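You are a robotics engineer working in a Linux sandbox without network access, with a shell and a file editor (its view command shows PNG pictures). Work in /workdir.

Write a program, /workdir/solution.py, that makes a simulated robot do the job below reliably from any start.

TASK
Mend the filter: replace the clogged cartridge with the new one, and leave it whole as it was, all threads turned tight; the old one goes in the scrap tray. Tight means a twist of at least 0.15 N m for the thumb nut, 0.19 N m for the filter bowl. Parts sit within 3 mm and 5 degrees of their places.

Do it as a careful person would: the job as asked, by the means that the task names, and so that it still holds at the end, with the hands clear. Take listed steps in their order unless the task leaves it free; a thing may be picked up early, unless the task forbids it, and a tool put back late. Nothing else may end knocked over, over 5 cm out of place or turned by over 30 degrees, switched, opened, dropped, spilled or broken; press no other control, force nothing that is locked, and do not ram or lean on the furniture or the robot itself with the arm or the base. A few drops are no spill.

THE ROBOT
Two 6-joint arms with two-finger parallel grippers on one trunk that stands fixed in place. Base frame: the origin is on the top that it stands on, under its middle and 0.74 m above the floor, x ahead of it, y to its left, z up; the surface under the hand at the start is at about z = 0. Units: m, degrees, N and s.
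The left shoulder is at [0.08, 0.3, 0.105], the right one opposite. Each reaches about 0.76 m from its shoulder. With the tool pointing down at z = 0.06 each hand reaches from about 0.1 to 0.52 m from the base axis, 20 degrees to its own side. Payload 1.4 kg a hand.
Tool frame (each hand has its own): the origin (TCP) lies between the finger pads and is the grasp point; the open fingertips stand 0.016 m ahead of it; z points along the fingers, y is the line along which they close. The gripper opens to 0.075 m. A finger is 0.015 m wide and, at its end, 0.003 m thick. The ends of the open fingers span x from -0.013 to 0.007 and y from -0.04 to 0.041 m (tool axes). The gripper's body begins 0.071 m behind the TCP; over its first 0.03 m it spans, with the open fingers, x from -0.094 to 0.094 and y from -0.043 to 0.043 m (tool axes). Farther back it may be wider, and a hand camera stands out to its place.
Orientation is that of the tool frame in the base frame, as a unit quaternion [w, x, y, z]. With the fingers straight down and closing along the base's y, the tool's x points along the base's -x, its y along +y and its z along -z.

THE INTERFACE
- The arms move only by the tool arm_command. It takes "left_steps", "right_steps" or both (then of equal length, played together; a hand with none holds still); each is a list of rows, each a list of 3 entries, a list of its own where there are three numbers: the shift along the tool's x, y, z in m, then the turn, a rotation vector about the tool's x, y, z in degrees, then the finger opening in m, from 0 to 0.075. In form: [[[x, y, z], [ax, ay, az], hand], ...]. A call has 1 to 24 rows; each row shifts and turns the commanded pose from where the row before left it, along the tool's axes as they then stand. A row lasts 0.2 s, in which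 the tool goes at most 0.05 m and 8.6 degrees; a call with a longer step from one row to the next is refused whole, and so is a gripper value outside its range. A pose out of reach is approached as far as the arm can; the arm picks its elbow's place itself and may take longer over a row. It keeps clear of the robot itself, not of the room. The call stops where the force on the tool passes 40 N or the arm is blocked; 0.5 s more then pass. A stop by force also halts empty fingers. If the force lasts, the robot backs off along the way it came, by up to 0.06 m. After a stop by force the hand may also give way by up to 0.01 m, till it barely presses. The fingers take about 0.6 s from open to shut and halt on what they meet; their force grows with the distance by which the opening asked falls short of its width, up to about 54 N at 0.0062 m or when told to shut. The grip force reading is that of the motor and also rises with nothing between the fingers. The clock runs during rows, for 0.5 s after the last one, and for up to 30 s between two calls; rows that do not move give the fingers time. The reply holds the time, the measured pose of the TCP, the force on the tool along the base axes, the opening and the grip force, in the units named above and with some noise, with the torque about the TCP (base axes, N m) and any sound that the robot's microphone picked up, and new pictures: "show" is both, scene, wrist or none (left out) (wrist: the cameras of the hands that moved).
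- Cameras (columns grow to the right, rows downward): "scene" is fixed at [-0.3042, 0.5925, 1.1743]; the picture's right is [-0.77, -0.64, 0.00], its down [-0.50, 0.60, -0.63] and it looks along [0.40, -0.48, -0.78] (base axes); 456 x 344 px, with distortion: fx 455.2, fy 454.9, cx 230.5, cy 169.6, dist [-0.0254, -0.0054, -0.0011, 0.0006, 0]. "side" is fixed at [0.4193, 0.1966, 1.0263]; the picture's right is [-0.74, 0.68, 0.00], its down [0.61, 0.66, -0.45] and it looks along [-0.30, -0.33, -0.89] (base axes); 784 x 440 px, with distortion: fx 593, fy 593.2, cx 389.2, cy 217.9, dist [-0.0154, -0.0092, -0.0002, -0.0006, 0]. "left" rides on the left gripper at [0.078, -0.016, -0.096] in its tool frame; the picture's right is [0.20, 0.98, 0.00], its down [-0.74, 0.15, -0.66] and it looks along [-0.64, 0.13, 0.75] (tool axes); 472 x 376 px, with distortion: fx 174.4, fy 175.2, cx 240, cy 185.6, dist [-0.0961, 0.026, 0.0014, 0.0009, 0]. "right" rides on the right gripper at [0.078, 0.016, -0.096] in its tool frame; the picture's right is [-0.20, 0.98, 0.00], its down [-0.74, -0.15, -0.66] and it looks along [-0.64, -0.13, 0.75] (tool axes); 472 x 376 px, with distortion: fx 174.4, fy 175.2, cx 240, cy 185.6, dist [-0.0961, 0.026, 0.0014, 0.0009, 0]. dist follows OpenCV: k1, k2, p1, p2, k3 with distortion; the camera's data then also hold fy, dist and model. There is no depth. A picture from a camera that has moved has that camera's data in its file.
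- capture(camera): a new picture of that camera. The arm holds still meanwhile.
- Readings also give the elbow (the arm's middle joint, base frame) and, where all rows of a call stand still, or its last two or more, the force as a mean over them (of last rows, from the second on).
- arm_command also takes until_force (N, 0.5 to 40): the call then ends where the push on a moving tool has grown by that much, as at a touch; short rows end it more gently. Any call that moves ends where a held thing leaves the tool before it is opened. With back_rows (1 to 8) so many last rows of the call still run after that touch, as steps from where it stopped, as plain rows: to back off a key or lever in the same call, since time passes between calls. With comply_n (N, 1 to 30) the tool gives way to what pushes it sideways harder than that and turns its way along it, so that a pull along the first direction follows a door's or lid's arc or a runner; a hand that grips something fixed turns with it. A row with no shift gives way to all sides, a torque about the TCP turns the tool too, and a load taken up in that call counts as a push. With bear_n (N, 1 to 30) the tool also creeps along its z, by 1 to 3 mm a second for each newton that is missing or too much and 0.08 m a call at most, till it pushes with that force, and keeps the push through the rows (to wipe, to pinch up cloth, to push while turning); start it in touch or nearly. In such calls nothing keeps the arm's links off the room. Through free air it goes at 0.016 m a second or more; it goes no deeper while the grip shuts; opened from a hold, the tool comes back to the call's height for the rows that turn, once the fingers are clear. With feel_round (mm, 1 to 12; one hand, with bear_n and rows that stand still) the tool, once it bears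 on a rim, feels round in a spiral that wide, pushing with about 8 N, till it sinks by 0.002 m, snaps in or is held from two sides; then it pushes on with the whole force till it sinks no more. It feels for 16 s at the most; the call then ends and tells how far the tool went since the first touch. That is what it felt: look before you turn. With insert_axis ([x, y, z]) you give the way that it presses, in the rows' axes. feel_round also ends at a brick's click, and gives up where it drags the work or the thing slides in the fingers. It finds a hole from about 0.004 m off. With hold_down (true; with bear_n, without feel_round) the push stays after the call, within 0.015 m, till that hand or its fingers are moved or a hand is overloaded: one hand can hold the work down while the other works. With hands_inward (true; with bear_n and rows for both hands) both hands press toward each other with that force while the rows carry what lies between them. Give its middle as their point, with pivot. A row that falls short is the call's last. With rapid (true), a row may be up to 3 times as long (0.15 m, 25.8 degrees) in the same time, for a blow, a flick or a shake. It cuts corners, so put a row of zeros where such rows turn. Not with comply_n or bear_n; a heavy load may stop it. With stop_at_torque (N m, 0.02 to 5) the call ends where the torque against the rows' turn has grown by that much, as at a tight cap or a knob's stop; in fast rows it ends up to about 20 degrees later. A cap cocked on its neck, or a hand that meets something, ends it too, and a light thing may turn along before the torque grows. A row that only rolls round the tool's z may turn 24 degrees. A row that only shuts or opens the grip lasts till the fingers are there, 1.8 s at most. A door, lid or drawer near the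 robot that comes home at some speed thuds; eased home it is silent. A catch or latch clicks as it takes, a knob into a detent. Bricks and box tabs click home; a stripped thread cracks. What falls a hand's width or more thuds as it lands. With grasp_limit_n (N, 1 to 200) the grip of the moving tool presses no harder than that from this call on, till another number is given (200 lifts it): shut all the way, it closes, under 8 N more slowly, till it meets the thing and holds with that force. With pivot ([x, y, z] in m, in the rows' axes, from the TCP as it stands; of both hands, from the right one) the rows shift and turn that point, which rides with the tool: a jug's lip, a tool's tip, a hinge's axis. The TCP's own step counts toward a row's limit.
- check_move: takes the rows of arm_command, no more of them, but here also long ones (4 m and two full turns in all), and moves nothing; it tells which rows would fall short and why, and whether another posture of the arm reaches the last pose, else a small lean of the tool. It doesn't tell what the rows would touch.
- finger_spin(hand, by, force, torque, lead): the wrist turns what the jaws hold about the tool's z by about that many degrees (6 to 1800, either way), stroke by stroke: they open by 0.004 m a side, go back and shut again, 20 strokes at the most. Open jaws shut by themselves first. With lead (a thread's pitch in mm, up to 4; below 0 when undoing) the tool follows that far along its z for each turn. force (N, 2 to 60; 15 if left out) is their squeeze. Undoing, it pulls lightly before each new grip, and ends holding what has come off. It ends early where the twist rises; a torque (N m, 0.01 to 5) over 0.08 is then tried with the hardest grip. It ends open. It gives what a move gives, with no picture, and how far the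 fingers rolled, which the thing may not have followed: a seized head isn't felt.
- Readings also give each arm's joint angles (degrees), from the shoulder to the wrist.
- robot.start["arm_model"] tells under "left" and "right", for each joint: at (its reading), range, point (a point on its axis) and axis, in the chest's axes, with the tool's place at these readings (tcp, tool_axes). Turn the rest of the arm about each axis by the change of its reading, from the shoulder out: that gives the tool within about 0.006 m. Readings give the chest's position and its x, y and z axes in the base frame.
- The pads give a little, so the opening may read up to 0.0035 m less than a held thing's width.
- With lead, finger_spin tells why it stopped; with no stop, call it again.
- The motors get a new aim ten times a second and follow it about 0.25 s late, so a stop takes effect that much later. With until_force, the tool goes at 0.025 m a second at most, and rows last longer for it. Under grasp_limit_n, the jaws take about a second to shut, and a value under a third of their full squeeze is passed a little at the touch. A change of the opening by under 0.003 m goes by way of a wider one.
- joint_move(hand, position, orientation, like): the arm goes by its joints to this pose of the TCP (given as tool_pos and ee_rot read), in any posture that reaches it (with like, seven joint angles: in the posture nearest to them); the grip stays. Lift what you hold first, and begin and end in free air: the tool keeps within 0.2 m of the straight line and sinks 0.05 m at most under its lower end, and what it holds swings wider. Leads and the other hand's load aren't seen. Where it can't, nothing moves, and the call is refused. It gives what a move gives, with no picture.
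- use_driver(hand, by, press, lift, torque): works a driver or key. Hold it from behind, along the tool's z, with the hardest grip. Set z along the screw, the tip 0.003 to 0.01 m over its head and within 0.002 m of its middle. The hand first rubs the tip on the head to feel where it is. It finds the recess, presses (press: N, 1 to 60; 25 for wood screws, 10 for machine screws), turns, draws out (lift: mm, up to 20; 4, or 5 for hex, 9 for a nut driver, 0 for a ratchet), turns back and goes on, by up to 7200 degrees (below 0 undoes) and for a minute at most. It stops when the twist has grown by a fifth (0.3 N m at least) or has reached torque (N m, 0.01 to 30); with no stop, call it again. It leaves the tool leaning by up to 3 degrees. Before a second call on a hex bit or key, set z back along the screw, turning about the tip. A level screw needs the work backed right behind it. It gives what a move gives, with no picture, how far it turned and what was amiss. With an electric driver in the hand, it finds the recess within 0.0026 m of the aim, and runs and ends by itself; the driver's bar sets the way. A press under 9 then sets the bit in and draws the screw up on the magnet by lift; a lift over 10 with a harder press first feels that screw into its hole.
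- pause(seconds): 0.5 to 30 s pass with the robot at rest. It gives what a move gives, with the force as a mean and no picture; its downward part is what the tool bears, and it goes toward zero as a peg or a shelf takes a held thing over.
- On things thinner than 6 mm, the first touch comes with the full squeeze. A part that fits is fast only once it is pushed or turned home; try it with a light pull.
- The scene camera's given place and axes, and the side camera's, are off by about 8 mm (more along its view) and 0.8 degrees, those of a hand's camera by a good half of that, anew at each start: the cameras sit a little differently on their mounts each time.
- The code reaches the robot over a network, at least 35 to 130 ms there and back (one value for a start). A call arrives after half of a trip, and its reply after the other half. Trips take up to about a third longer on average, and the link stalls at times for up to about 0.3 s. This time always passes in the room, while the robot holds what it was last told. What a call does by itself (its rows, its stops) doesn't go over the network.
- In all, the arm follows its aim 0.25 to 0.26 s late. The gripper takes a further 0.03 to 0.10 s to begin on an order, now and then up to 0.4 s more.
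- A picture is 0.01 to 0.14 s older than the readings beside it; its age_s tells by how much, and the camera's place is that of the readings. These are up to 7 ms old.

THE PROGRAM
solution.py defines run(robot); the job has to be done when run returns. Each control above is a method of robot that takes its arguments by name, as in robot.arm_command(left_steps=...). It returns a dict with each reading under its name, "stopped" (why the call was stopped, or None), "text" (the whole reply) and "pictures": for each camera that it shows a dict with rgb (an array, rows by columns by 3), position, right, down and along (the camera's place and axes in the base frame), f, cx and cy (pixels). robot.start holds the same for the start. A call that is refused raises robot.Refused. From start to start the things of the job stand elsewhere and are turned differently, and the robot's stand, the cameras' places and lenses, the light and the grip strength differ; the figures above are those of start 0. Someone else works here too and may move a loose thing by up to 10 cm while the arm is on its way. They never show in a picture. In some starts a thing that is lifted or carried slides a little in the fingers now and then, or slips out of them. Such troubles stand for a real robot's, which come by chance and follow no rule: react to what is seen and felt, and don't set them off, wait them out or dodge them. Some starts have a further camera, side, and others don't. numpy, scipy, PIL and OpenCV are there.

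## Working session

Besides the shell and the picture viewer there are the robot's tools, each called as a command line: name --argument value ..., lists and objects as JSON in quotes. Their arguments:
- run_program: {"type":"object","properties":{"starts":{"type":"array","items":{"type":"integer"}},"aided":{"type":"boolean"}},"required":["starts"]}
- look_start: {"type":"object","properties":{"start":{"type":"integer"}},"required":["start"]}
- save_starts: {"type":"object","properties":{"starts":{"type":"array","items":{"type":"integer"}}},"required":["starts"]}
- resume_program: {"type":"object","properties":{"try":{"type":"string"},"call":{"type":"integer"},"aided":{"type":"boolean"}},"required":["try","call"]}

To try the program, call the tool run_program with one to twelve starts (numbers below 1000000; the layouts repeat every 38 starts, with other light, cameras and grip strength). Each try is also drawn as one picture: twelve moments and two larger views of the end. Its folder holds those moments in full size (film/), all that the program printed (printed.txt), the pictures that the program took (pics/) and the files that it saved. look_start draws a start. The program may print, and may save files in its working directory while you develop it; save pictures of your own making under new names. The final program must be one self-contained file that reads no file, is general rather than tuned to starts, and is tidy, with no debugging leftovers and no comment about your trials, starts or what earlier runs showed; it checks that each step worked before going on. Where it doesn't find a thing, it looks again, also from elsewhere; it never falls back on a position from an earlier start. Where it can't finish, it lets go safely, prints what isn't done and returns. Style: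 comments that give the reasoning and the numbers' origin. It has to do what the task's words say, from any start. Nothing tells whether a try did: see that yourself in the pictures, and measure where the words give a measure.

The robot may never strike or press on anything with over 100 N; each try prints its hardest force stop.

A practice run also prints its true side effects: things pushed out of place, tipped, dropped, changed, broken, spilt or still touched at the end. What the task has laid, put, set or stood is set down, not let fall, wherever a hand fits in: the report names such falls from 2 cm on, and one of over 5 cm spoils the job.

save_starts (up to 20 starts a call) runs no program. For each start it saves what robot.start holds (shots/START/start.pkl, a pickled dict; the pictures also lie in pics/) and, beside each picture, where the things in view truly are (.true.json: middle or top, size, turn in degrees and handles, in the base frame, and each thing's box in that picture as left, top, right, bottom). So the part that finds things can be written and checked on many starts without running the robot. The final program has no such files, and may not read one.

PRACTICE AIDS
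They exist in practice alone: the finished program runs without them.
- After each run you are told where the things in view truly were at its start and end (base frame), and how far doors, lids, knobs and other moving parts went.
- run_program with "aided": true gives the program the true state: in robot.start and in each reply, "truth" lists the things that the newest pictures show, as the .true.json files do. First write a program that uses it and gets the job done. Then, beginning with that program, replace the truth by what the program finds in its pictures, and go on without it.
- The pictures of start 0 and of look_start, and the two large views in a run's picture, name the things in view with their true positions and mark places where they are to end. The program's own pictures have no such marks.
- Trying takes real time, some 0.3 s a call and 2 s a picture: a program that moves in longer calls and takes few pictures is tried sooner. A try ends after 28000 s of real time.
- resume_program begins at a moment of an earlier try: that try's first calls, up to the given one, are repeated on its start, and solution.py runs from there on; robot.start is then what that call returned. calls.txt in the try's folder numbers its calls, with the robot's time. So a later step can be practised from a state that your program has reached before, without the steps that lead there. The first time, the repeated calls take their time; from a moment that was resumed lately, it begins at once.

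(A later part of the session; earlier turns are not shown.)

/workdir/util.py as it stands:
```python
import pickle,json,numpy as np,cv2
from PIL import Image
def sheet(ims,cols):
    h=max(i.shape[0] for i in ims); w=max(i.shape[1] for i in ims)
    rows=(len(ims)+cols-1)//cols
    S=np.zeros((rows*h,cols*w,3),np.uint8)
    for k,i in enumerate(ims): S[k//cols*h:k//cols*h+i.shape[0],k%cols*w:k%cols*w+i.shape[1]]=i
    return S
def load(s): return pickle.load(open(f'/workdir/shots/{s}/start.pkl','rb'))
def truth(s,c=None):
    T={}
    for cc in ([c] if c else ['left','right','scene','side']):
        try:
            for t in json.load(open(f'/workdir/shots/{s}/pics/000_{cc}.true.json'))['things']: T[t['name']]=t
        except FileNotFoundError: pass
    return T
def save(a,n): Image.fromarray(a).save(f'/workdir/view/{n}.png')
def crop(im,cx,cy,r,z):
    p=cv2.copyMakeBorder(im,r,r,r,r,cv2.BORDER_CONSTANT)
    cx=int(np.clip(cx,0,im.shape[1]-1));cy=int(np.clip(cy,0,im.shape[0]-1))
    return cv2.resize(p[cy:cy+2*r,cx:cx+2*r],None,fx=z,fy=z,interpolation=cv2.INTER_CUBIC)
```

View /workdir/view/w.png

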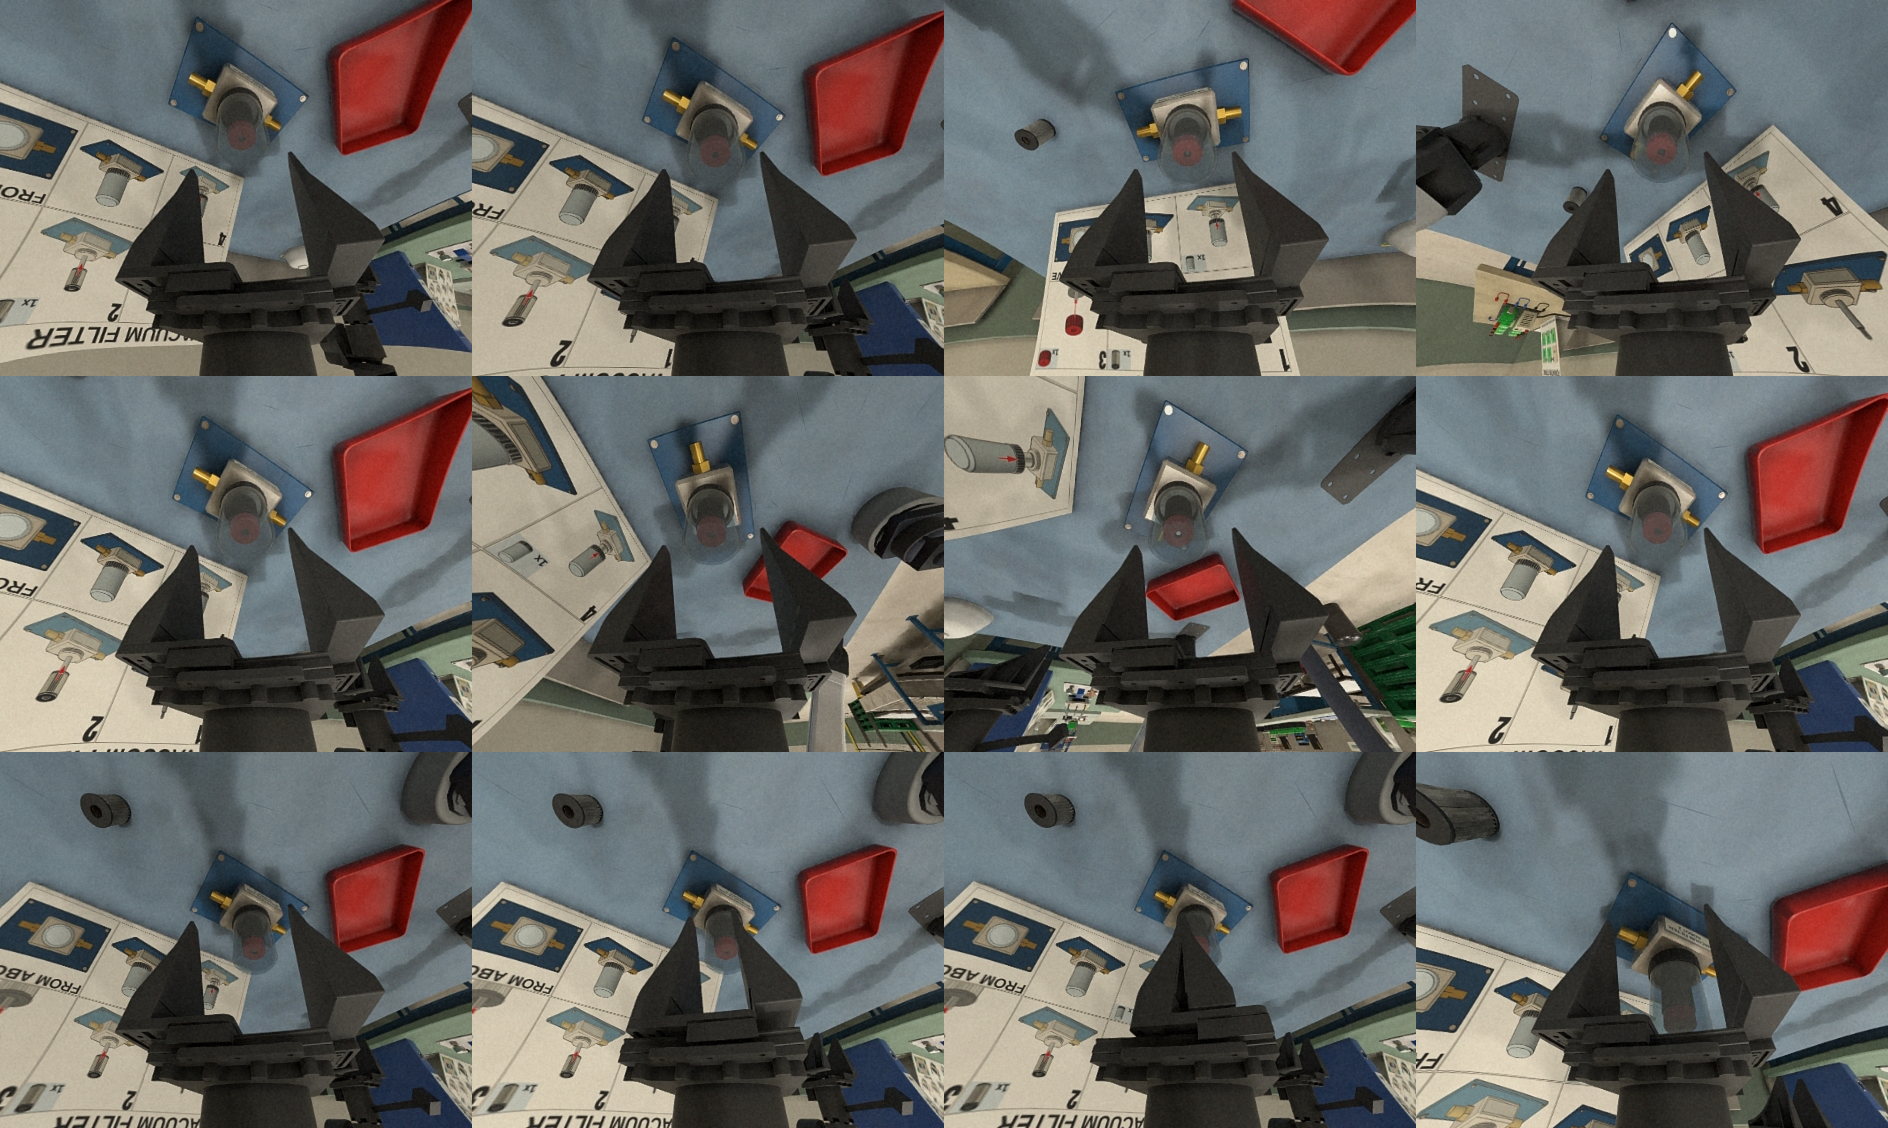

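View /workdir/view/w2.png

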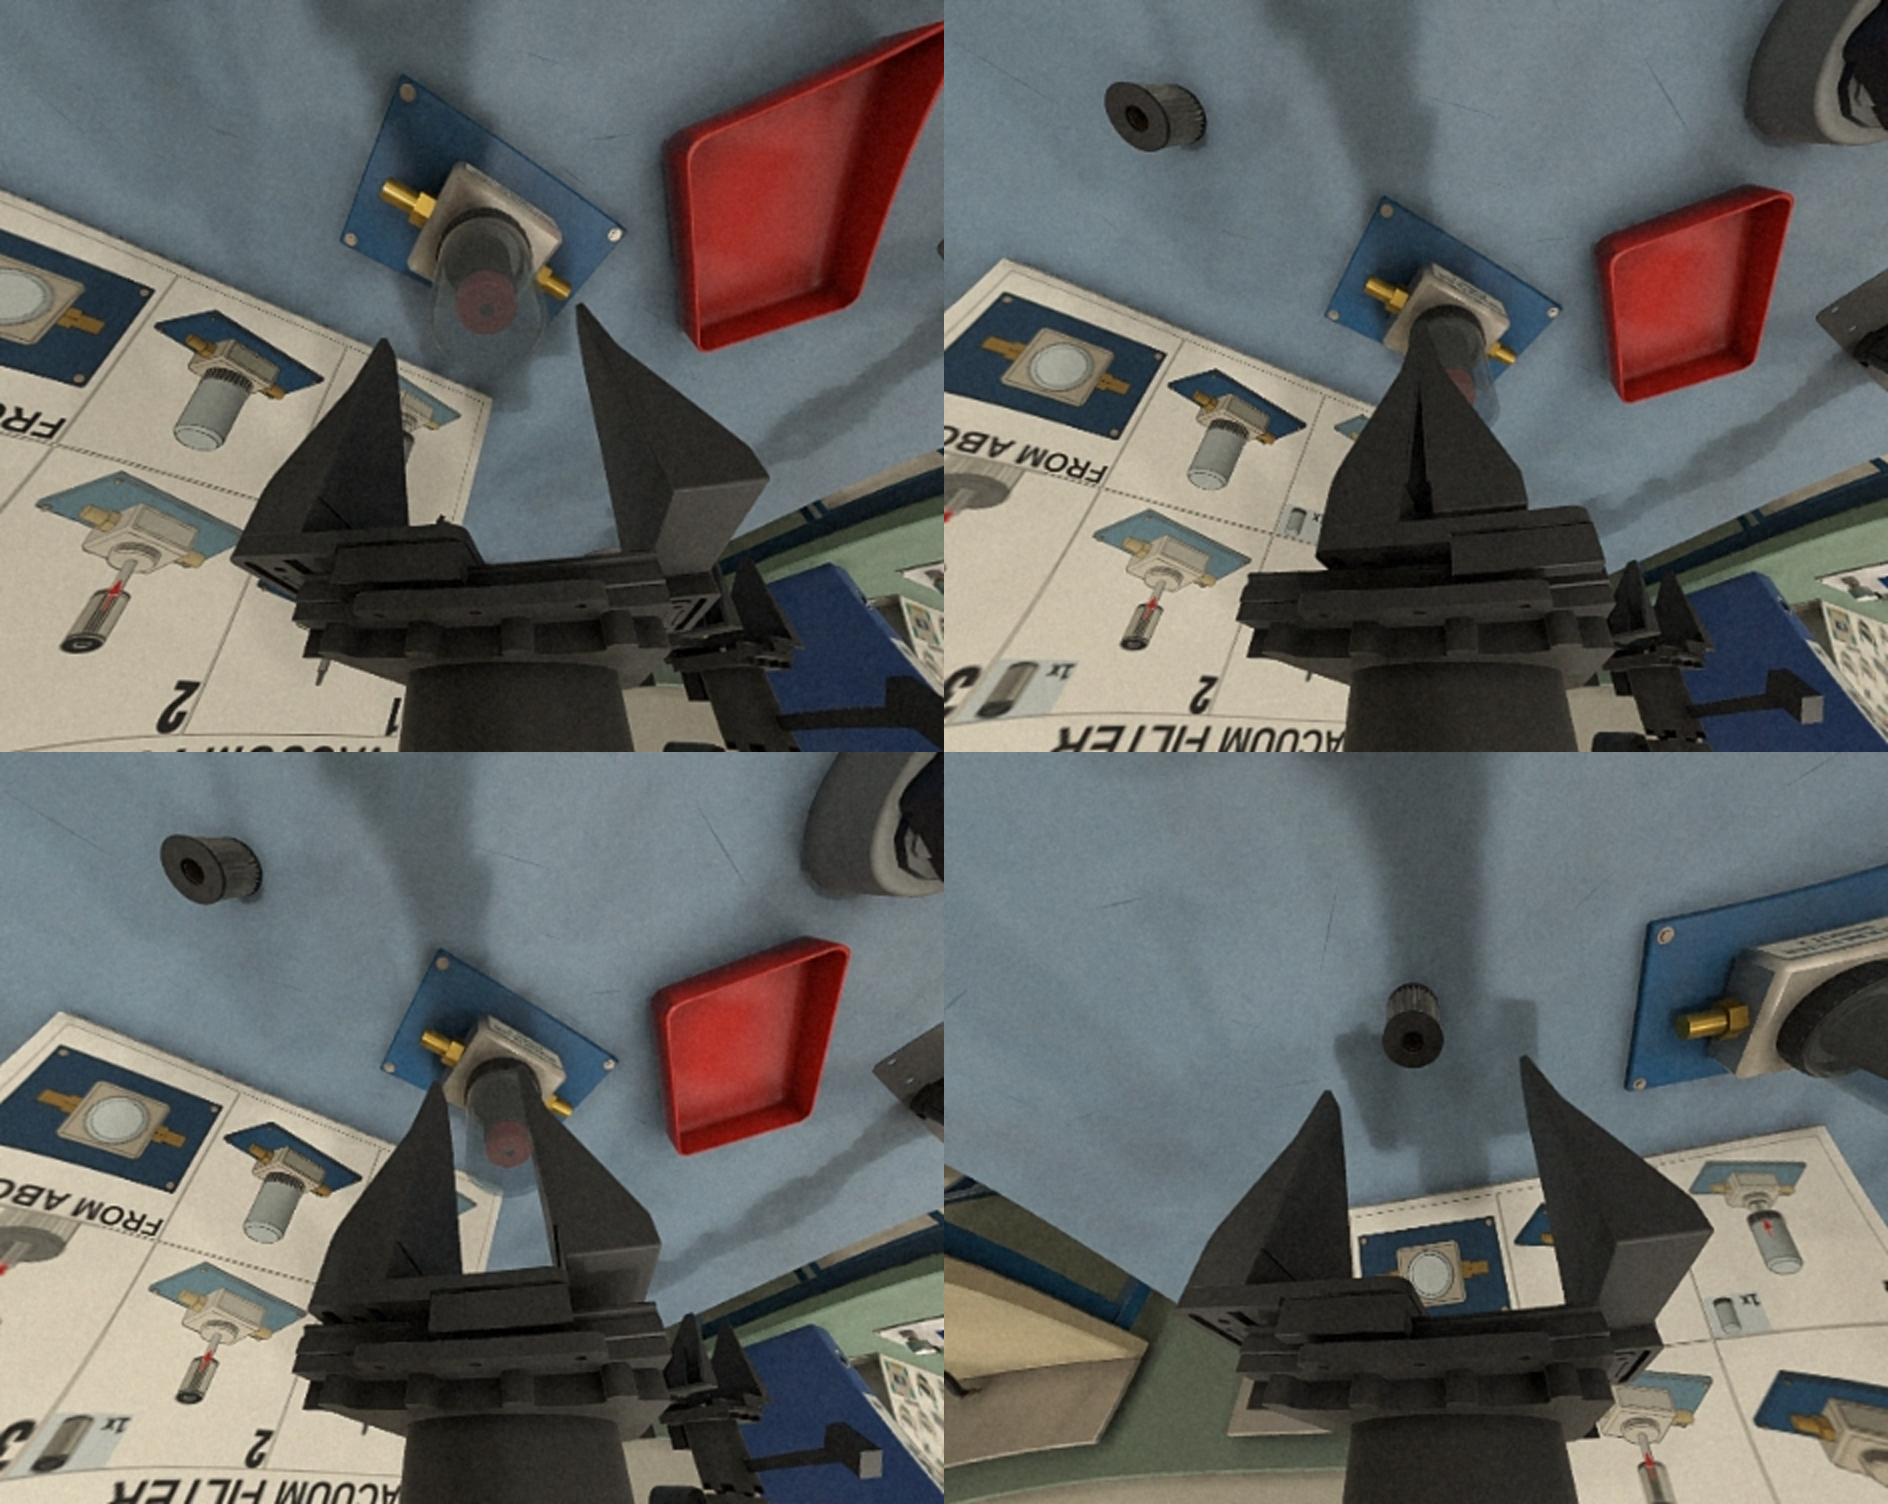

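```bash
cd /workdir; cat >> util.py <<'E'
def project(c,P):
    P=np.asarray(P,float)-c['position']
    x=P@c['right'];y=P@c['down'];z=P@c['along']
    z=np.where(z<1e-4,1e-4,z);x=x/z;y=y/z
    k1,k2,p1,p2,k3=c['dist'];r2=x*x+y*y;k=1+r2*(k1+r2*(k2+r2*k3))
    return np.stack([c['f']*(x*k+2*p1*x*y+p2*(r2+2*x*x))+c['cx'],c['fy']*(y*k+p1*(r2+2*y*y)+2*p2*x*y)+c['cy']],-1)
def rect(c,ctr,z,half,res):
    g=np.arange(-half,half,res)+res/2
    X,Y=np.meshgrid(-g,-g,indexing='ij')
    uv=project(c,np.stack([X+ctr[0],Y+ctr[1],X*0+z],-1)).astype(np.float32)
    return cv2.remap(c['rgb'],uv[...,0],uv[...,1],cv2.INTER_CUBIC)
E
python3 - <<'E'
from util import *
L=pickle.load(open('runs/003_start0/log.pkl','rb'))
ims=[]
for i in (4,5,6,8,9,11):
    im=rect(L[i][3]['pictures']['right'],(0.27,-0.1),0.006,0.12,0.0005)
    for a in range(0,480,40): im[a,::4]=255; im[::4,a]=255
    ims.append(im)
save(sheet(ims,3),'r')
E
```

```text
(no output)
```

View /workdir/view/r.png

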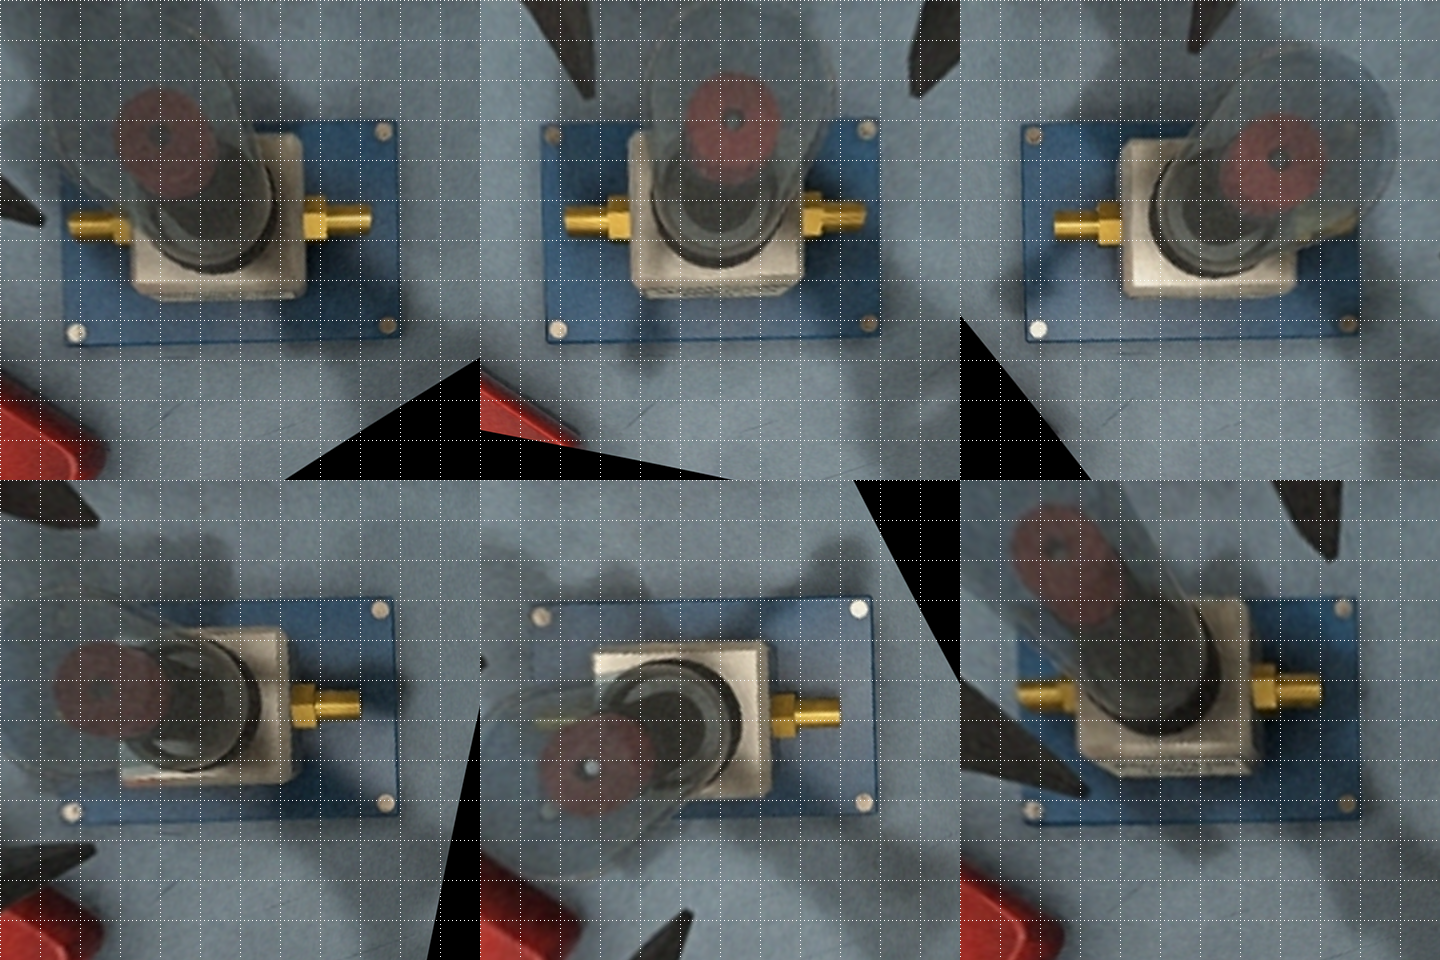

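```bash
cd /workdir; cat > ba0.py <<'E'
from util import *
from scipy.optimize import least_squares
from scipy.spatial.transform import Rotation as Rot
L=pickle.load(open('runs/003_start0/log.pkl','rb'))
def blob(im,uv,sign=1,r=7):
    g=cv2.GaussianBlur(im[...,0].astype(float),(0,0),1.0)*sign
    x,y=int(round(uv[0])),int(round(uv[1]))
    if min(x,y)<12 or x>458 or y>362: return None
    d=(g-cv2.GaussianBlur(g,(0,0),3))[y-r:y+r+1,x-r:x+r+1]
    j,i=np.unravel_index(d.argmax(),d.shape)
    if d.max()<10: return None
    x+=i-r;y+=j-r
    a=im[y-7:y+8,x-7:x+8,0].astype(float)
    a=cv2.resize(a,None,fx=4,fy=4,interpolation=cv2.INTER_CUBIC)
    Y,X=np.mgrid[:60,:60]; rr=np.hypot(X-29.5,Y-29.5)
    m=(a>(np.percentile(a[rr<8],40)+np.percentile(a[(rr>17)&(rr<22)],30))/2).astype(np.uint8)
    n,l=cv2.connectedComponents(m); m=l==l[30,30]
    if m.sum()>1200 or m.sum()<80 or (m&(rr>24)).any(): return None
    return np.array([x+(X[m].mean()-29.5)/4,y+(Y[m].mean()-29.5)/4])
obs=[];ims=[]
for i in range(3,19):
    c=L[i][3]['pictures']['right'];im=cv2.resize(c['rgb'],None,fx=2,fy=2)
    for k,(a,b) in enumerate([(1,1),(1,-1),(-1,1),(-1,-1)]):
        p=blob(c['rgb'],project(c,[0.274+0.048*a,-0.096+0.078*b,0.007]))
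        if p is not None: obs.append((i,k,p)); cv2.circle(im,tuple(np.int32(p*2+1)),7,(0,255,0),1)
    ims.append(im[:450,100:850])
save(cv2.resize(sheet(ims,4),None,fx=.6,fy=.6,interpolation=cv2.INTER_AREA),'b')
for o in obs: print(o)
E
python3 ba0.py | tr '\n' ' '
```

```text
(3, 1, array([173.09068627, 102.36356209])) (3, 2, array([302.42184211,  98.26131579])) (4, 1, array([174.80287419, 119.24810195])) (4, 2, array([306.94768041, 116.99458763])) (5, 1, array([201.47397172, 158.08965296])) (5, 2, array([299.11566924,  65.29166667])) (5, 3, array([176.59061338,  95.60362454])) (6, 0, array([313.70383642,  91.6561973 ])) (6, 3, array([187.74910501, 137.2103222 ])) (7, 1, array([176.7061828, 120.9266129])) (7, 2, array([307.67962185, 117.82668067])) (7, 3, array([204.67561983,  48.41838843])) (8, 2, array([278.12574627, 159.63768657])) (9, 0, array([183.71891892, 150.30945946])) (9, 3, array([297.14619883,  78.22368421])) (10, 1, array([173.97751046, 119.39278243])) (10, 2, array([305.43776151, 118.833159  ])) (10, 3, array([203.32142857,  46.87015738])) (11, 2, array([304.27655807, 156.19865439])) (11, 3, array([220.81955067, 105.27127151])) (12, 2, array([304.34992837, 156.03904011])) (12, 3, array([220.75872093, 105.22436575])) (13, 2, array([304.1784188 , 155.80804843])) (13, 3, array([220.88236739, 104.96439096])) (14, 3, array([215.79719542, 130.56800362])) (15, 3, array([209.8309949 ,  87.76020408])) (16, 1, array([163.27423954,  70.27994297])) (16, 2, array([295.72949219,  64.86425781])) 
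```

View /workdir/view/b.png

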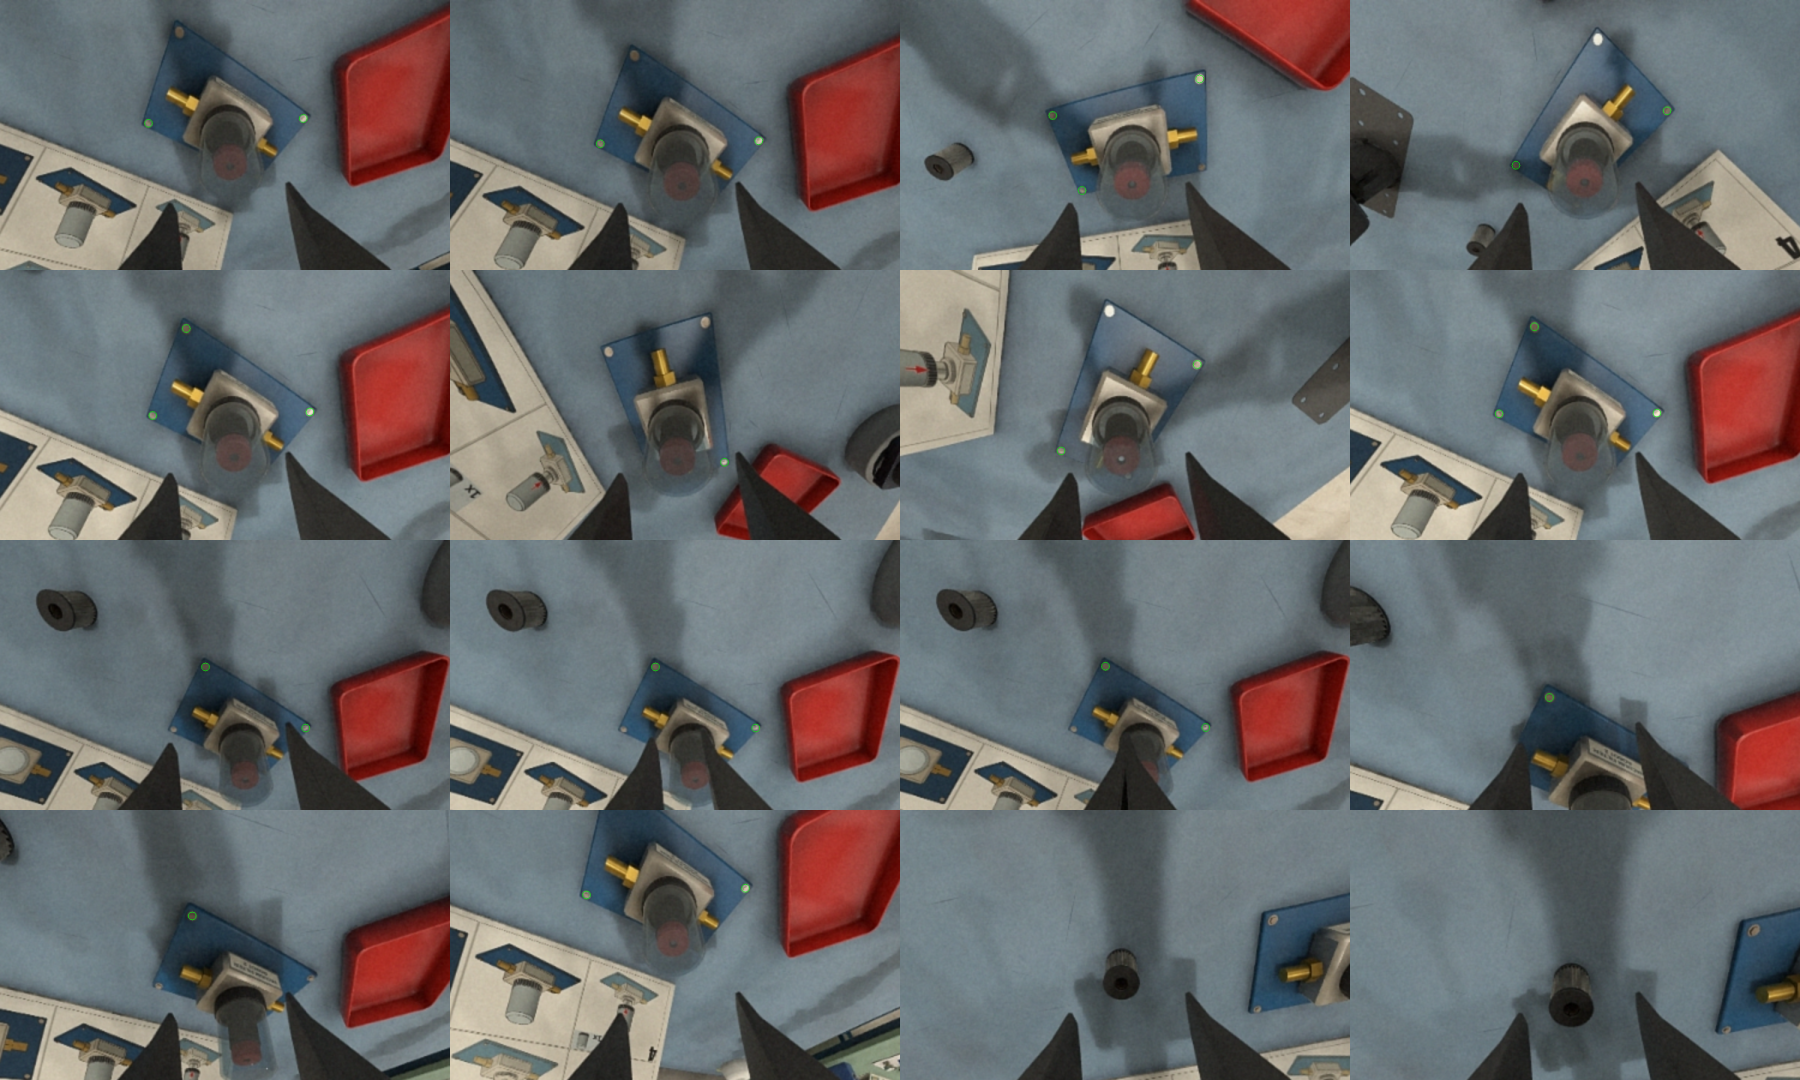

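```bash
cd /workdir; cat > dev.py <<'E'
import numpy as np, pickle, os, sys
from scipy.spatial.transform import Rotation as Rot
np.set_printoptions(suppress=True,linewidth=200)
LOG=[]
def quat(q): return Rot.from_quat([q[1],q[2],q[3],q[0]]).as_matrix()
def down(yaw,lean=0):
    return Rot.from_euler('z',yaw,degrees=True).as_matrix()@Rot.from_euler('y',-lean,degrees=True).as_matrix()@np.diag([-1.,1,-1])
class H:
    def __init__(s,robot,h):
        s.rb,s.h=robot,h; s.r=robot.start; s.sync(); s.op=s.r[h+'_opening']
    def sync(s): s.p=np.array(s.r[s.h+'_tool_pos']); s.R=quat(s.r[s.h+'_ee_rot'])
    def rep(s,tag,r):
        h=s.h; s.r=r
        extra=[l for l in r['text'].split('\n') if not l.startswith(('left','right_','right j','chest','clock'))]
        R=quat(r[h+'_ee_rot'])
        print(tag,'t',r['clock'],'p',r[h+'_tool_pos'],'err',np.round((np.array(r[h+'_tool_pos'])-s.p)*1000,1),np.round(np.degrees(Rot.from_matrix(R@s.R.T).as_rotvec()),1),'q7',r[h+'_joint angles'][6],'F',r[h+'_contact_force'],'T',r[h+'_ft_torque'],'op',r[h+'_opening'],r[h+'_grip_force'],r['stopped'] or '',extra or '')
        LOG.append((tag,s.p,s.R,r)); pickle.dump(LOG,open('log.pkl','wb'))
        return r
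    def go(s,p=None,R=None,op=None,show='none',tag='go',v=0.025,still=1,**kw):
        p=s.p if p is None else np.array(p,float); R=s.R if R is None else R
        if op is not None: s.op=op
        rv=Rot.from_matrix(s.R.T@R).as_rotvec()
        n=int(min(24-still,max(1,np.ceil(np.linalg.norm(p-s.p)/v),np.ceil(np.degrees(np.linalg.norm(rv))/7))))
        rows=[];Rc=s.R
        for i in range(n):
            rows.append([list(Rc.T@(p-s.p)/n),list(np.degrees(rv/n)),s.op]); Rc=Rc@Rot.from_rotvec(rv/n).as_matrix()
        r=s.rb.arm_command(**{s.h+'_steps':rows+[[[0,0,0],[0,0,0],s.op]]*still},show=show,**kw)
        s.p,s.R=p,R
        return s.rep(tag,r)
    def spin(s,**kw):
        return s.rep('spin %s'%kw,s.rb.finger_spin(hand=s.h,**kw))
    def look(s,names=(),cam=None):
        r=s.rb.capture(camera=cam or s.h); LOG.append(('look',s.p,s.R,r)); pickle.dump(LOG,open('log.pkl','wb'))
        T=r.get('truth',[])
        if isinstance(T,dict): T=T.get('things',T)
        for t in T:
            if t['name'] in names: print('    ',{k:v for k,v in t.items() if k not in('box',)})
        return r
E
cat > solution.py <<'E'
import sys; sys.path.insert(0,'/workdir')
from dev import *
def run(robot):
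    a=H(robot,'right')
    print(robot.start['truth'])
    a.go([0.34,-0.28,0.16],down(5,10))
    a.go([0.272,-0.098,0.155],down(44,0))
    a.go([0.272,-0.098,0.095],show='wrist')
    a.go(op=0.0,grasp_limit_n=15,show='wrist',still=4)
    for i in range(4):
        a.spin(by=-240,lead=-2,force=20,torque=1.0)
        a.look(['filter bowl'])
E
```

```text
(no output)
```

run_program --starts '[0]' --aided true

```text
start 0: the program ran to its end; ended at 258 s after 12 calls; force stops 0; side effects: vf bowl is still touched; picture: runs/004_start0/film.png
truly, at the start (base frame, m): cartridge middle [0.235, -0.317, 0.022], turned 94.0 degrees; thumb nut middle [0.27, -0.1, 0.103], turned -90.0 degrees; filter bowl middle [0.27, -0.1, 0.084], turned -90.0 degrees; clogged cartridge middle [0.27, -0.1, 0.074], turned -90.0 degrees; scrap top [0.159, 0.061, 0.004], turned -125.0 degrees; leaflet middle [0.499, -0.218, 0.133], turned -90.0 degrees; dust mask middle [0.65, 0.4, 0.032], turned -70.0 degrees; scrap tray middle [0.159, 0.061, 0.018], turned -125.0 degrees
truly, at the end (base frame, m): cartridge middle [0.235, -0.317, 0.022], turned 94.0 degrees; thumb nut middle [0.27, -0.1, 0.103], turned -90.0 degrees; filter bowl middle [0.27, -0.1, 0.085], turned 7.0 degrees; clogged cartridge middle [0.27, -0.1, 0.074], turned -90.0 degrees; scrap top [0.159, 0.061, 0.004], turned -125.0 degrees; scrap tray middle [0.159, 0.061, 0.018], turned -125.0 degrees; leaflet middle [0.499, -0.218, 0.133], turned -90.0 degrees; dust mask middle [0.65, 0.4, 0.032], turned -70.0 degrees
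': -90.0, 'tilt': 0, 'foot_top_z': [0.0, 0.265]}, {'name': 'dust mask', 'centre': [0.65, 0.4, 0.032], 'size': [0.122, 0.116, 0.063], 'yaw': -70.0, 'tilt': 0, 'foot_top_z': [0.0, 0.063]}, {'name': 'scrap tray', 'centre': [0.159, 0.061, 0.018], 'size': [0.16, 0.12, 0.035], 'yaw': -125.0, 'tilt': 0, 'foot_top_z': [0.0, 0.035]}]
go t 1.4 p [0.3405, -0.2818, 0.1601] err [ 0.5 -1.8  0.1] [ 0.2  0.4 -0.6] q7 -0.8 F [1.4, 0.7, 1.1] T [0.02, 0.01, -0.03] op 0.0749 0.2  
go t 3.8 p [0.2732, -0.0977, 0.1562] err [1.2 0.3 1.2] [ 0.2 -0.3 -0.2] q7 -0.3 F [-0.7, -1.3, -1.1] T [0.04, -0.11, 0.0] op 0.0749 0.1  
go t 5.2 p [0.2731, -0.0978, 0.0972] err [1.1 0.2 2.2] [ 0.2 -0.2 -0.2] q7 -0.2 F [-0.4, 0.0, 0.2] T [-0.05, 0.0, -0.01] op 0.0749 0.0  
go t 8.5 p [0.2705, -0.0962, 0.095] err [-1.5  1.8  0. ] [ 0.6  0.5 -0.2] q7 -0.2 F [0.2, -0.3, -0.6] T [0.11, 0.01, -0.05] op 0.0524 14.3  
spin {'by': -240, 'lead': -2, 'force': 20, 'torque': 1.0} t 72.0 p [0.2727, -0.093, 0.093] err [ 0.7  5.  -2. ] [  0.4   0.  125.2] q7 -117.6 F [0.8, 0.8, -0.5] T [-0.02, -0.01, 0.01] op 0.0749 0.1  ['fingers rolled: -103.0', 'strokes: 5']
     {'name': 'filter bowl', 'centre': [0.27, -0.1, 0.085], 'size': [0.055, 0.055, 0.084], 'yaw': 10.0, 'tilt': 0, 'foot_top_z': [0.043, 0.127]}
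spin {'by': -240, 'lead': -2, 'force': 20, 'torque': 1.0} t 136.6 p [0.2728, -0.0921, 0.0887] err [ 0.8  5.9 -6.3] [ -0.7   0.5 125.9] q7 -117.7 F [0.6, -0.8, 1.4] T [0.06, 0.01, 0.02] op 0.0749 0.0  ['fingers rolled: -3.0', 'strokes: 3']
     {'name': 'filter bowl', 'centre': [0.27, -0.1, 0.085], 'size': [0.055, 0.055, 0.084], 'yaw': 10.0, 'tilt': 0, 'foot_top_z': [0.043, 0.127]}
spin {'by': -240, 'lead': -2, 'force': 20, 'torque': 1.0} t 202.6 p [0.2701, -0.0915, 0.0896] err [-1.9  6.5 -5.4] [ -2.    1.9 127.3] q7 -117.8 F [-0.7, 0.6, 0.8] T [-0.02, 0.0, 0.0] op 0.0749 0.0  ['fingers rolled: -3.0', 'strokes: 3']
     {'name': 'filter bowl', 'centre': [0.27, -0.1, 0.085], 'size': [0.055, 0.055, 0.084], 'yaw': 9.0, 'tilt': 0, 'foot_top_z': [0.043, 0.127]}
spin {'by': -240, 'lead': -2, 'force': 20, 'torque': 1.0} t 258.2 p [0.2666, -0.0909, 0.0919] err [-5.4  7.1 -3.1] [ -2.4   2.2 127.8] q7 -117.6 F [0.3, 0.3, 3.8] T [0.14, 0.15, -0.01] op 0.0521 16.3 the arm has no room for the strokes ['fingers rolled: -3.0', 'strokes: 3', 'stopped: the arm has no room for the strokes']
     {'name': 'filter bowl', 'centre': [0.27, -0.1, 0.085], 'size': [0.055, 0.055, 0.084], 'yaw': 7.0, 'tilt': 0, 'foot_top_z': [0.043, 0.127]}
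```

```bash
cd /workdir; cat runs/004_start0/calls.txt; cat > solution.py <<'E'
import sys; sys.path.insert(0,'/workdir')
from dev import *
def run(robot):
    a=H(robot,'right')
    a.op=0
    for i in range(4):
        a.spin(by=-240,lead=-2,force=20)
        a.look(['filter bowl'])
E
```

```text
1 1.4 s arm_command
2 3.8 s arm_command
3 5.2 s arm_command
4 8.5 s arm_command
5 72.0 s finger_spin
6 72.2 s capture
7 136.6 s finger_spin
8 136.7 s capture
9 202.6 s finger_spin
10 202.7 s capture
11 258.2 s finger_spin
12 258.3 s capture
```

resume_program --try "004_start0" --call 4 --aided true

```text
start 0: the program ran to its end; ended at 255 s after 8 calls; force stops 0; side effects: none; picture: runs/005_start0/film.png
truly, at the start (base frame, m): cartridge middle [0.235, -0.317, 0.022], turned 94.0 degrees; thumb nut middle [0.27, -0.1, 0.103], turned -90.0 degrees; filter bowl middle [0.27, -0.1, 0.084], turned -90.0 degrees; clogged cartridge middle [0.27, -0.1, 0.074], turned -90.0 degrees; scrap top [0.159, 0.061, 0.004], turned -125.0 degrees; leaflet middle [0.499, -0.218, 0.133], turned -90.0 degrees; dust mask middle [0.65, 0.4, 0.032], turned -70.0 degrees; scrap tray middle [0.159, 0.061, 0.018], turned -125.0 degrees
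truly, at the end (base frame, m): cartridge middle [0.235, -0.317, 0.022], turned 94.0 degrees; thumb nut middle [0.27, -0.1, 0.103], turned -90.0 degrees; filter bowl middle [0.27, -0.1, 0.084], turned -27.0 degrees; clogged cartridge middle [0.27, -0.1, 0.074], turned -90.0 degrees; scrap top [0.159, 0.061, 0.004], turned -125.0 degrees; scrap tray middle [0.159, 0.061, 0.018], turned -125.0 degrees; leaflet middle [0.499, -0.218, 0.133], turned -90.0 degrees; dust mask middle [0.65, 0.4, 0.032], turned -70.0 degrees
spin {'by': -240, 'lead': -2, 'force': 20} t 73.0 p [0.2706, -0.0926, 0.0913] err [ 0.   3.7 -3.4] [ -0.2  -0.6 126.2] q7 -117.7 F [0.4, -0.2, 0.2] T [0.02, -0.02, -0.02] op 0.0749 0.0  ['fingers rolled: -63.0', 'strokes: 4']
     {'name': 'filter bowl', 'centre': [0.27, -0.1, 0.084], 'size': [0.055, 0.055, 0.084], 'yaw': -28.0, 'tilt': 0, 'foot_top_z': [0.042, 0.126]}
spin {'by': -240, 'lead': -2, 'force': 20} t 131.7 p [0.2682, -0.0916, 0.0847] err [ -2.4   4.7 -10. ] [ -0.5   0.2 126.9] q7 -117.6 F [1.1, -0.2, -0.4] T [0.15, 0.04, -0.01] op 0.0521 16.1 the arm has no room for the strokes ['fingers rolled: -3.0', 'strokes: 3', 'stopped: the arm has no room for the strokes']
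     {'name': 'filter bowl', 'centre': [0.27, -0.1, 0.084], 'size': [0.055, 0.055, 0.084], 'yaw': -28.0, 'tilt': 0, 'foot_top_z': [0.042, 0.126]}
spin {'by': -240, 'lead': -2, 'force': 20} t 191.8 p [0.2672, -0.0909, 0.0751] err [ -3.4   5.4 -19.6] [ -1.    0.9 127.4] q7 -117.6 F [0.0, -1.8, 0.7] T [0.01, 0.02, -0.04] op 0.0749 0.0  ['fingers rolled: -3.0', 'strokes: 3']
     {'name': 'filter bowl', 'centre': [0.27, -0.1, 0.084], 'size': [0.055, 0.055, 0.084], 'yaw': -27.0, 'tilt': 0, 'foot_top_z': [0.042, 0.126]}
spin {'by': -240, 'lead': -2, 'force': 20} t 254.9 p [0.2632, -0.0895, 0.0677] err [ -7.4   6.8 -27. ] [ -1.6   1.3 128.4] q7 -117.5 F [-1.0, -0.8, 0.8] T [-0.04, -0.02, -0.01] op 0.0749 0.0  ['fingers rolled: -3.0', 'strokes: 3']
     {'name': 'filter bowl', 'centre': [0.27, -0.1, 0.084], 'size': [0.055, 0.055, 0.084], 'yaw': -27.0, 'tilt': 0, 'foot_top_z': [0.042, 0.126]}
```

```bash
cd /workdir; cat > solution.py <<'E'
import sys; sys.path.insert(0,'/workdir')
from dev import *
def run(robot):
    a=H(robot,'right')
    a.p=np.array([0.272,-0.098,0.095]); a.R=down(44)
    a.op=0
    a.go(R=down(84),grasp_limit_n=30)
    a.look(['filter bowl'])
    a.go(R=down(134))
    a.look(['filter bowl'])
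    for i in range(6):
        a.go(op=0.072,still=3)
        a.go(R=down(44),still=0); a.go(R=down(-46))
        a.go(op=0,still=3)
        a.go(p=a.p+[0,0,0.0007],R=down(44),still=0); a.go(p=a.p+[0,0,0.0007],R=down(134))
        a.look(['filter bowl'])
E
```

```text
(no output)
```

resume_program --try "004_start0" --call 4 --aided true

```text
start 0: the program ran to its end; ended at 118 s after 46 calls; force stops 0; side effects: vf bowl is still touched; picture: runs/006_start0/film.png
truly, at the start (base frame, m): cartridge middle [0.235, -0.317, 0.022], turned 94.0 degrees; thumb nut middle [0.27, -0.1, 0.103], turned -90.0 degrees; filter bowl middle [0.27, -0.1, 0.084], turned -90.0 degrees; clogged cartridge middle [0.27, -0.1, 0.074], turned -90.0 degrees; scrap top [0.159, 0.061, 0.004], turned -125.0 degrees; leaflet middle [0.499, -0.218, 0.133], turned -90.0 degrees; dust mask middle [0.65, 0.4, 0.032], turned -70.0 degrees; scrap tray middle [0.159, 0.061, 0.018], turned -125.0 degrees
truly, at the end (base frame, m): cartridge middle [0.235, -0.317, 0.022], turned 94.0 degrees; thumb nut middle [0.27, -0.1, 0.103], turned -90.0 degrees; filter bowl middle [0.272, -0.101, 0.091], turned 4.0 degrees; clogged cartridge middle [0.27, -0.1, 0.074], turned -90.0 degrees; scrap top [0.159, 0.061, 0.004], turned -125.0 degrees; scrap tray middle [0.159, 0.061, 0.018], turned -125.0 degrees; leaflet middle [0.499, -0.218, 0.133], turned -90.0 degrees; dust mask middle [0.65, 0.4, 0.032], turned -70.0 degrees
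0.2  0.7  2.3] [0.  0.1 0.2] q7 81.0 F [-0.5, 1.0, 0.2] T [0.03, -0.07, -0.01] op 0.0517 25.8  
go t 79.5 p [0.2718, -0.096, 0.1023] err [-0.2  2.   2.4] [-0.1 -0.3 -0.9] q7 0.9 F [-3.4, 0.2, 0.3] T [-0.33, -0.55, -0.09] op 0.0517 31.5  
go t 82.9 p [0.2723, -0.094, 0.1049] err [0.3 4.  4.3] [ 0.8  0.4 -0.7] q7 -81.1 F [1.1, 3.3, 1.2] T [0.02, -0.2, -0.12] op 0.0517 32.2  
     {'name': 'filter bowl', 'centre': [0.27, -0.1, 0.089], 'size': [0.055, 0.055, 0.084], 'yaw': 3.0, 'tilt': 0, 'foot_top_z': [0.047, 0.131]}
go t 84.7 p [0.2724, -0.0961, 0.1042] err [0.4 1.9 3.6] [ 0.3  0.  -0.2] q7 -81.6 F [1.0, 2.3, -0.7] T [0.03, -0.01, -0.01] op 0.0714 0.1  
go t 87.9 p [0.2716, -0.0981, 0.1049] err [-0.4 -0.1  4.3] [ 0.3 -0.   0.4] q7 -0.8 F [-1.7, -0.4, -0.6] T [0.01, 0.01, 0.06] op 0.0714 0.1  
go t 91.3 p [0.2719, -0.0976, 0.1049] err [-0.1  0.4  4.3] [-0.1  0.2  0.6] q7 80.5 F [0.1, 1.4, 1.1] T [-0.02, -0.01, -0.02] op 0.0714 0.1  
go t 93.6 p [0.2725, -0.0979, 0.1043] err [0.5 0.1 3.7] [ 0.1 -0.   0.4] q7 80.8 F [-0.7, -0.1, -1.0] T [-0.05, -0.08, 0.0] op 0.0517 32.1  
go t 96.8 p [0.2727, -0.0953, 0.1053] err [0.7 2.7 4. ] [ 0.  -0.6 -0.9] q7 0.9 F [-1.3, 0.5, 0.1] T [-0.4, -0.15, -0.1] op 0.0513 31.8  
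go t 100.2 p [0.2718, -0.093, 0.1078] err [-0.2  5.   5.8] [ 1.1  0.4 -0.2] q7 -81.6 F [1.1, 2.8, 0.9] T [-0.22, 0.1, -0.12] op 0.0517 31.6  
     {'name': 'filter bowl', 'centre': [0.27, -0.1, 0.09], 'size': [0.055, 0.055, 0.084], 'yaw': -176.0, 'tilt': 0, 'foot_top_z': [0.048, 0.132]}
go t 101.9 p [0.2713, -0.094, 0.1077] err [-0.7  4.   5.7] [ 0.8  0.5 -0.2] q7 -81.6 F [0.3, -0.1, 0.1] T [0.03, 0.05, 0.01] op 0.0714 0.0  
go t 105.2 p [0.2701, -0.0977, 0.1086] err [-1.9  0.3  6.6] [-0.   0.1  0.4] q7 -0.5 F [-2.1, -3.0, -0.3] T [0.03, -0.03, 0.02] op 0.0714 0.1  
go t 108.6 p [0.272, -0.0975, 0.1068] err [0.  0.5 4.8] [-0.1  0.3  0.5] q7 80.7 F [4.4, 4.0, 1.6] T [-0.07, 0.04, 0.07] op 0.0714 0.1  
go t 110.8 p [0.2723, -0.0974, 0.107] err [0.3 0.6 5. ] [0.  0.1 0.4] q7 80.9 F [-0.7, -0.2, -0.3] T [-0.02, -0.08, -0.01] op 0.0517 25.7  
go t 114.0 p [0.2723, -0.0962, 0.109] err [0.3 1.8 6.3] [ 0.2  0.1 -0.2] q7 -0.1 F [-3.2, -2.4, -0.4] T [0.05, -0.1, -0.06] op 0.0513 31.5  
go t 117.5 p [0.273, -0.0943, 0.1109] err [1.  3.7 7.5] [ 0.7  0.5 -0.2] q7 -81.8 F [0.6, 1.6, 0.5] T [0.03, 0.02, -0.01] op 0.0513 31.9  
     {'name': 'filter bowl', 'centre': [0.272, -0.101, 0.091], 'size': [0.055, 0.055, 0.084], 'yaw': 4.0, 'tilt': 3, 'foot_top_z': [0.047, 0.135]}
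```

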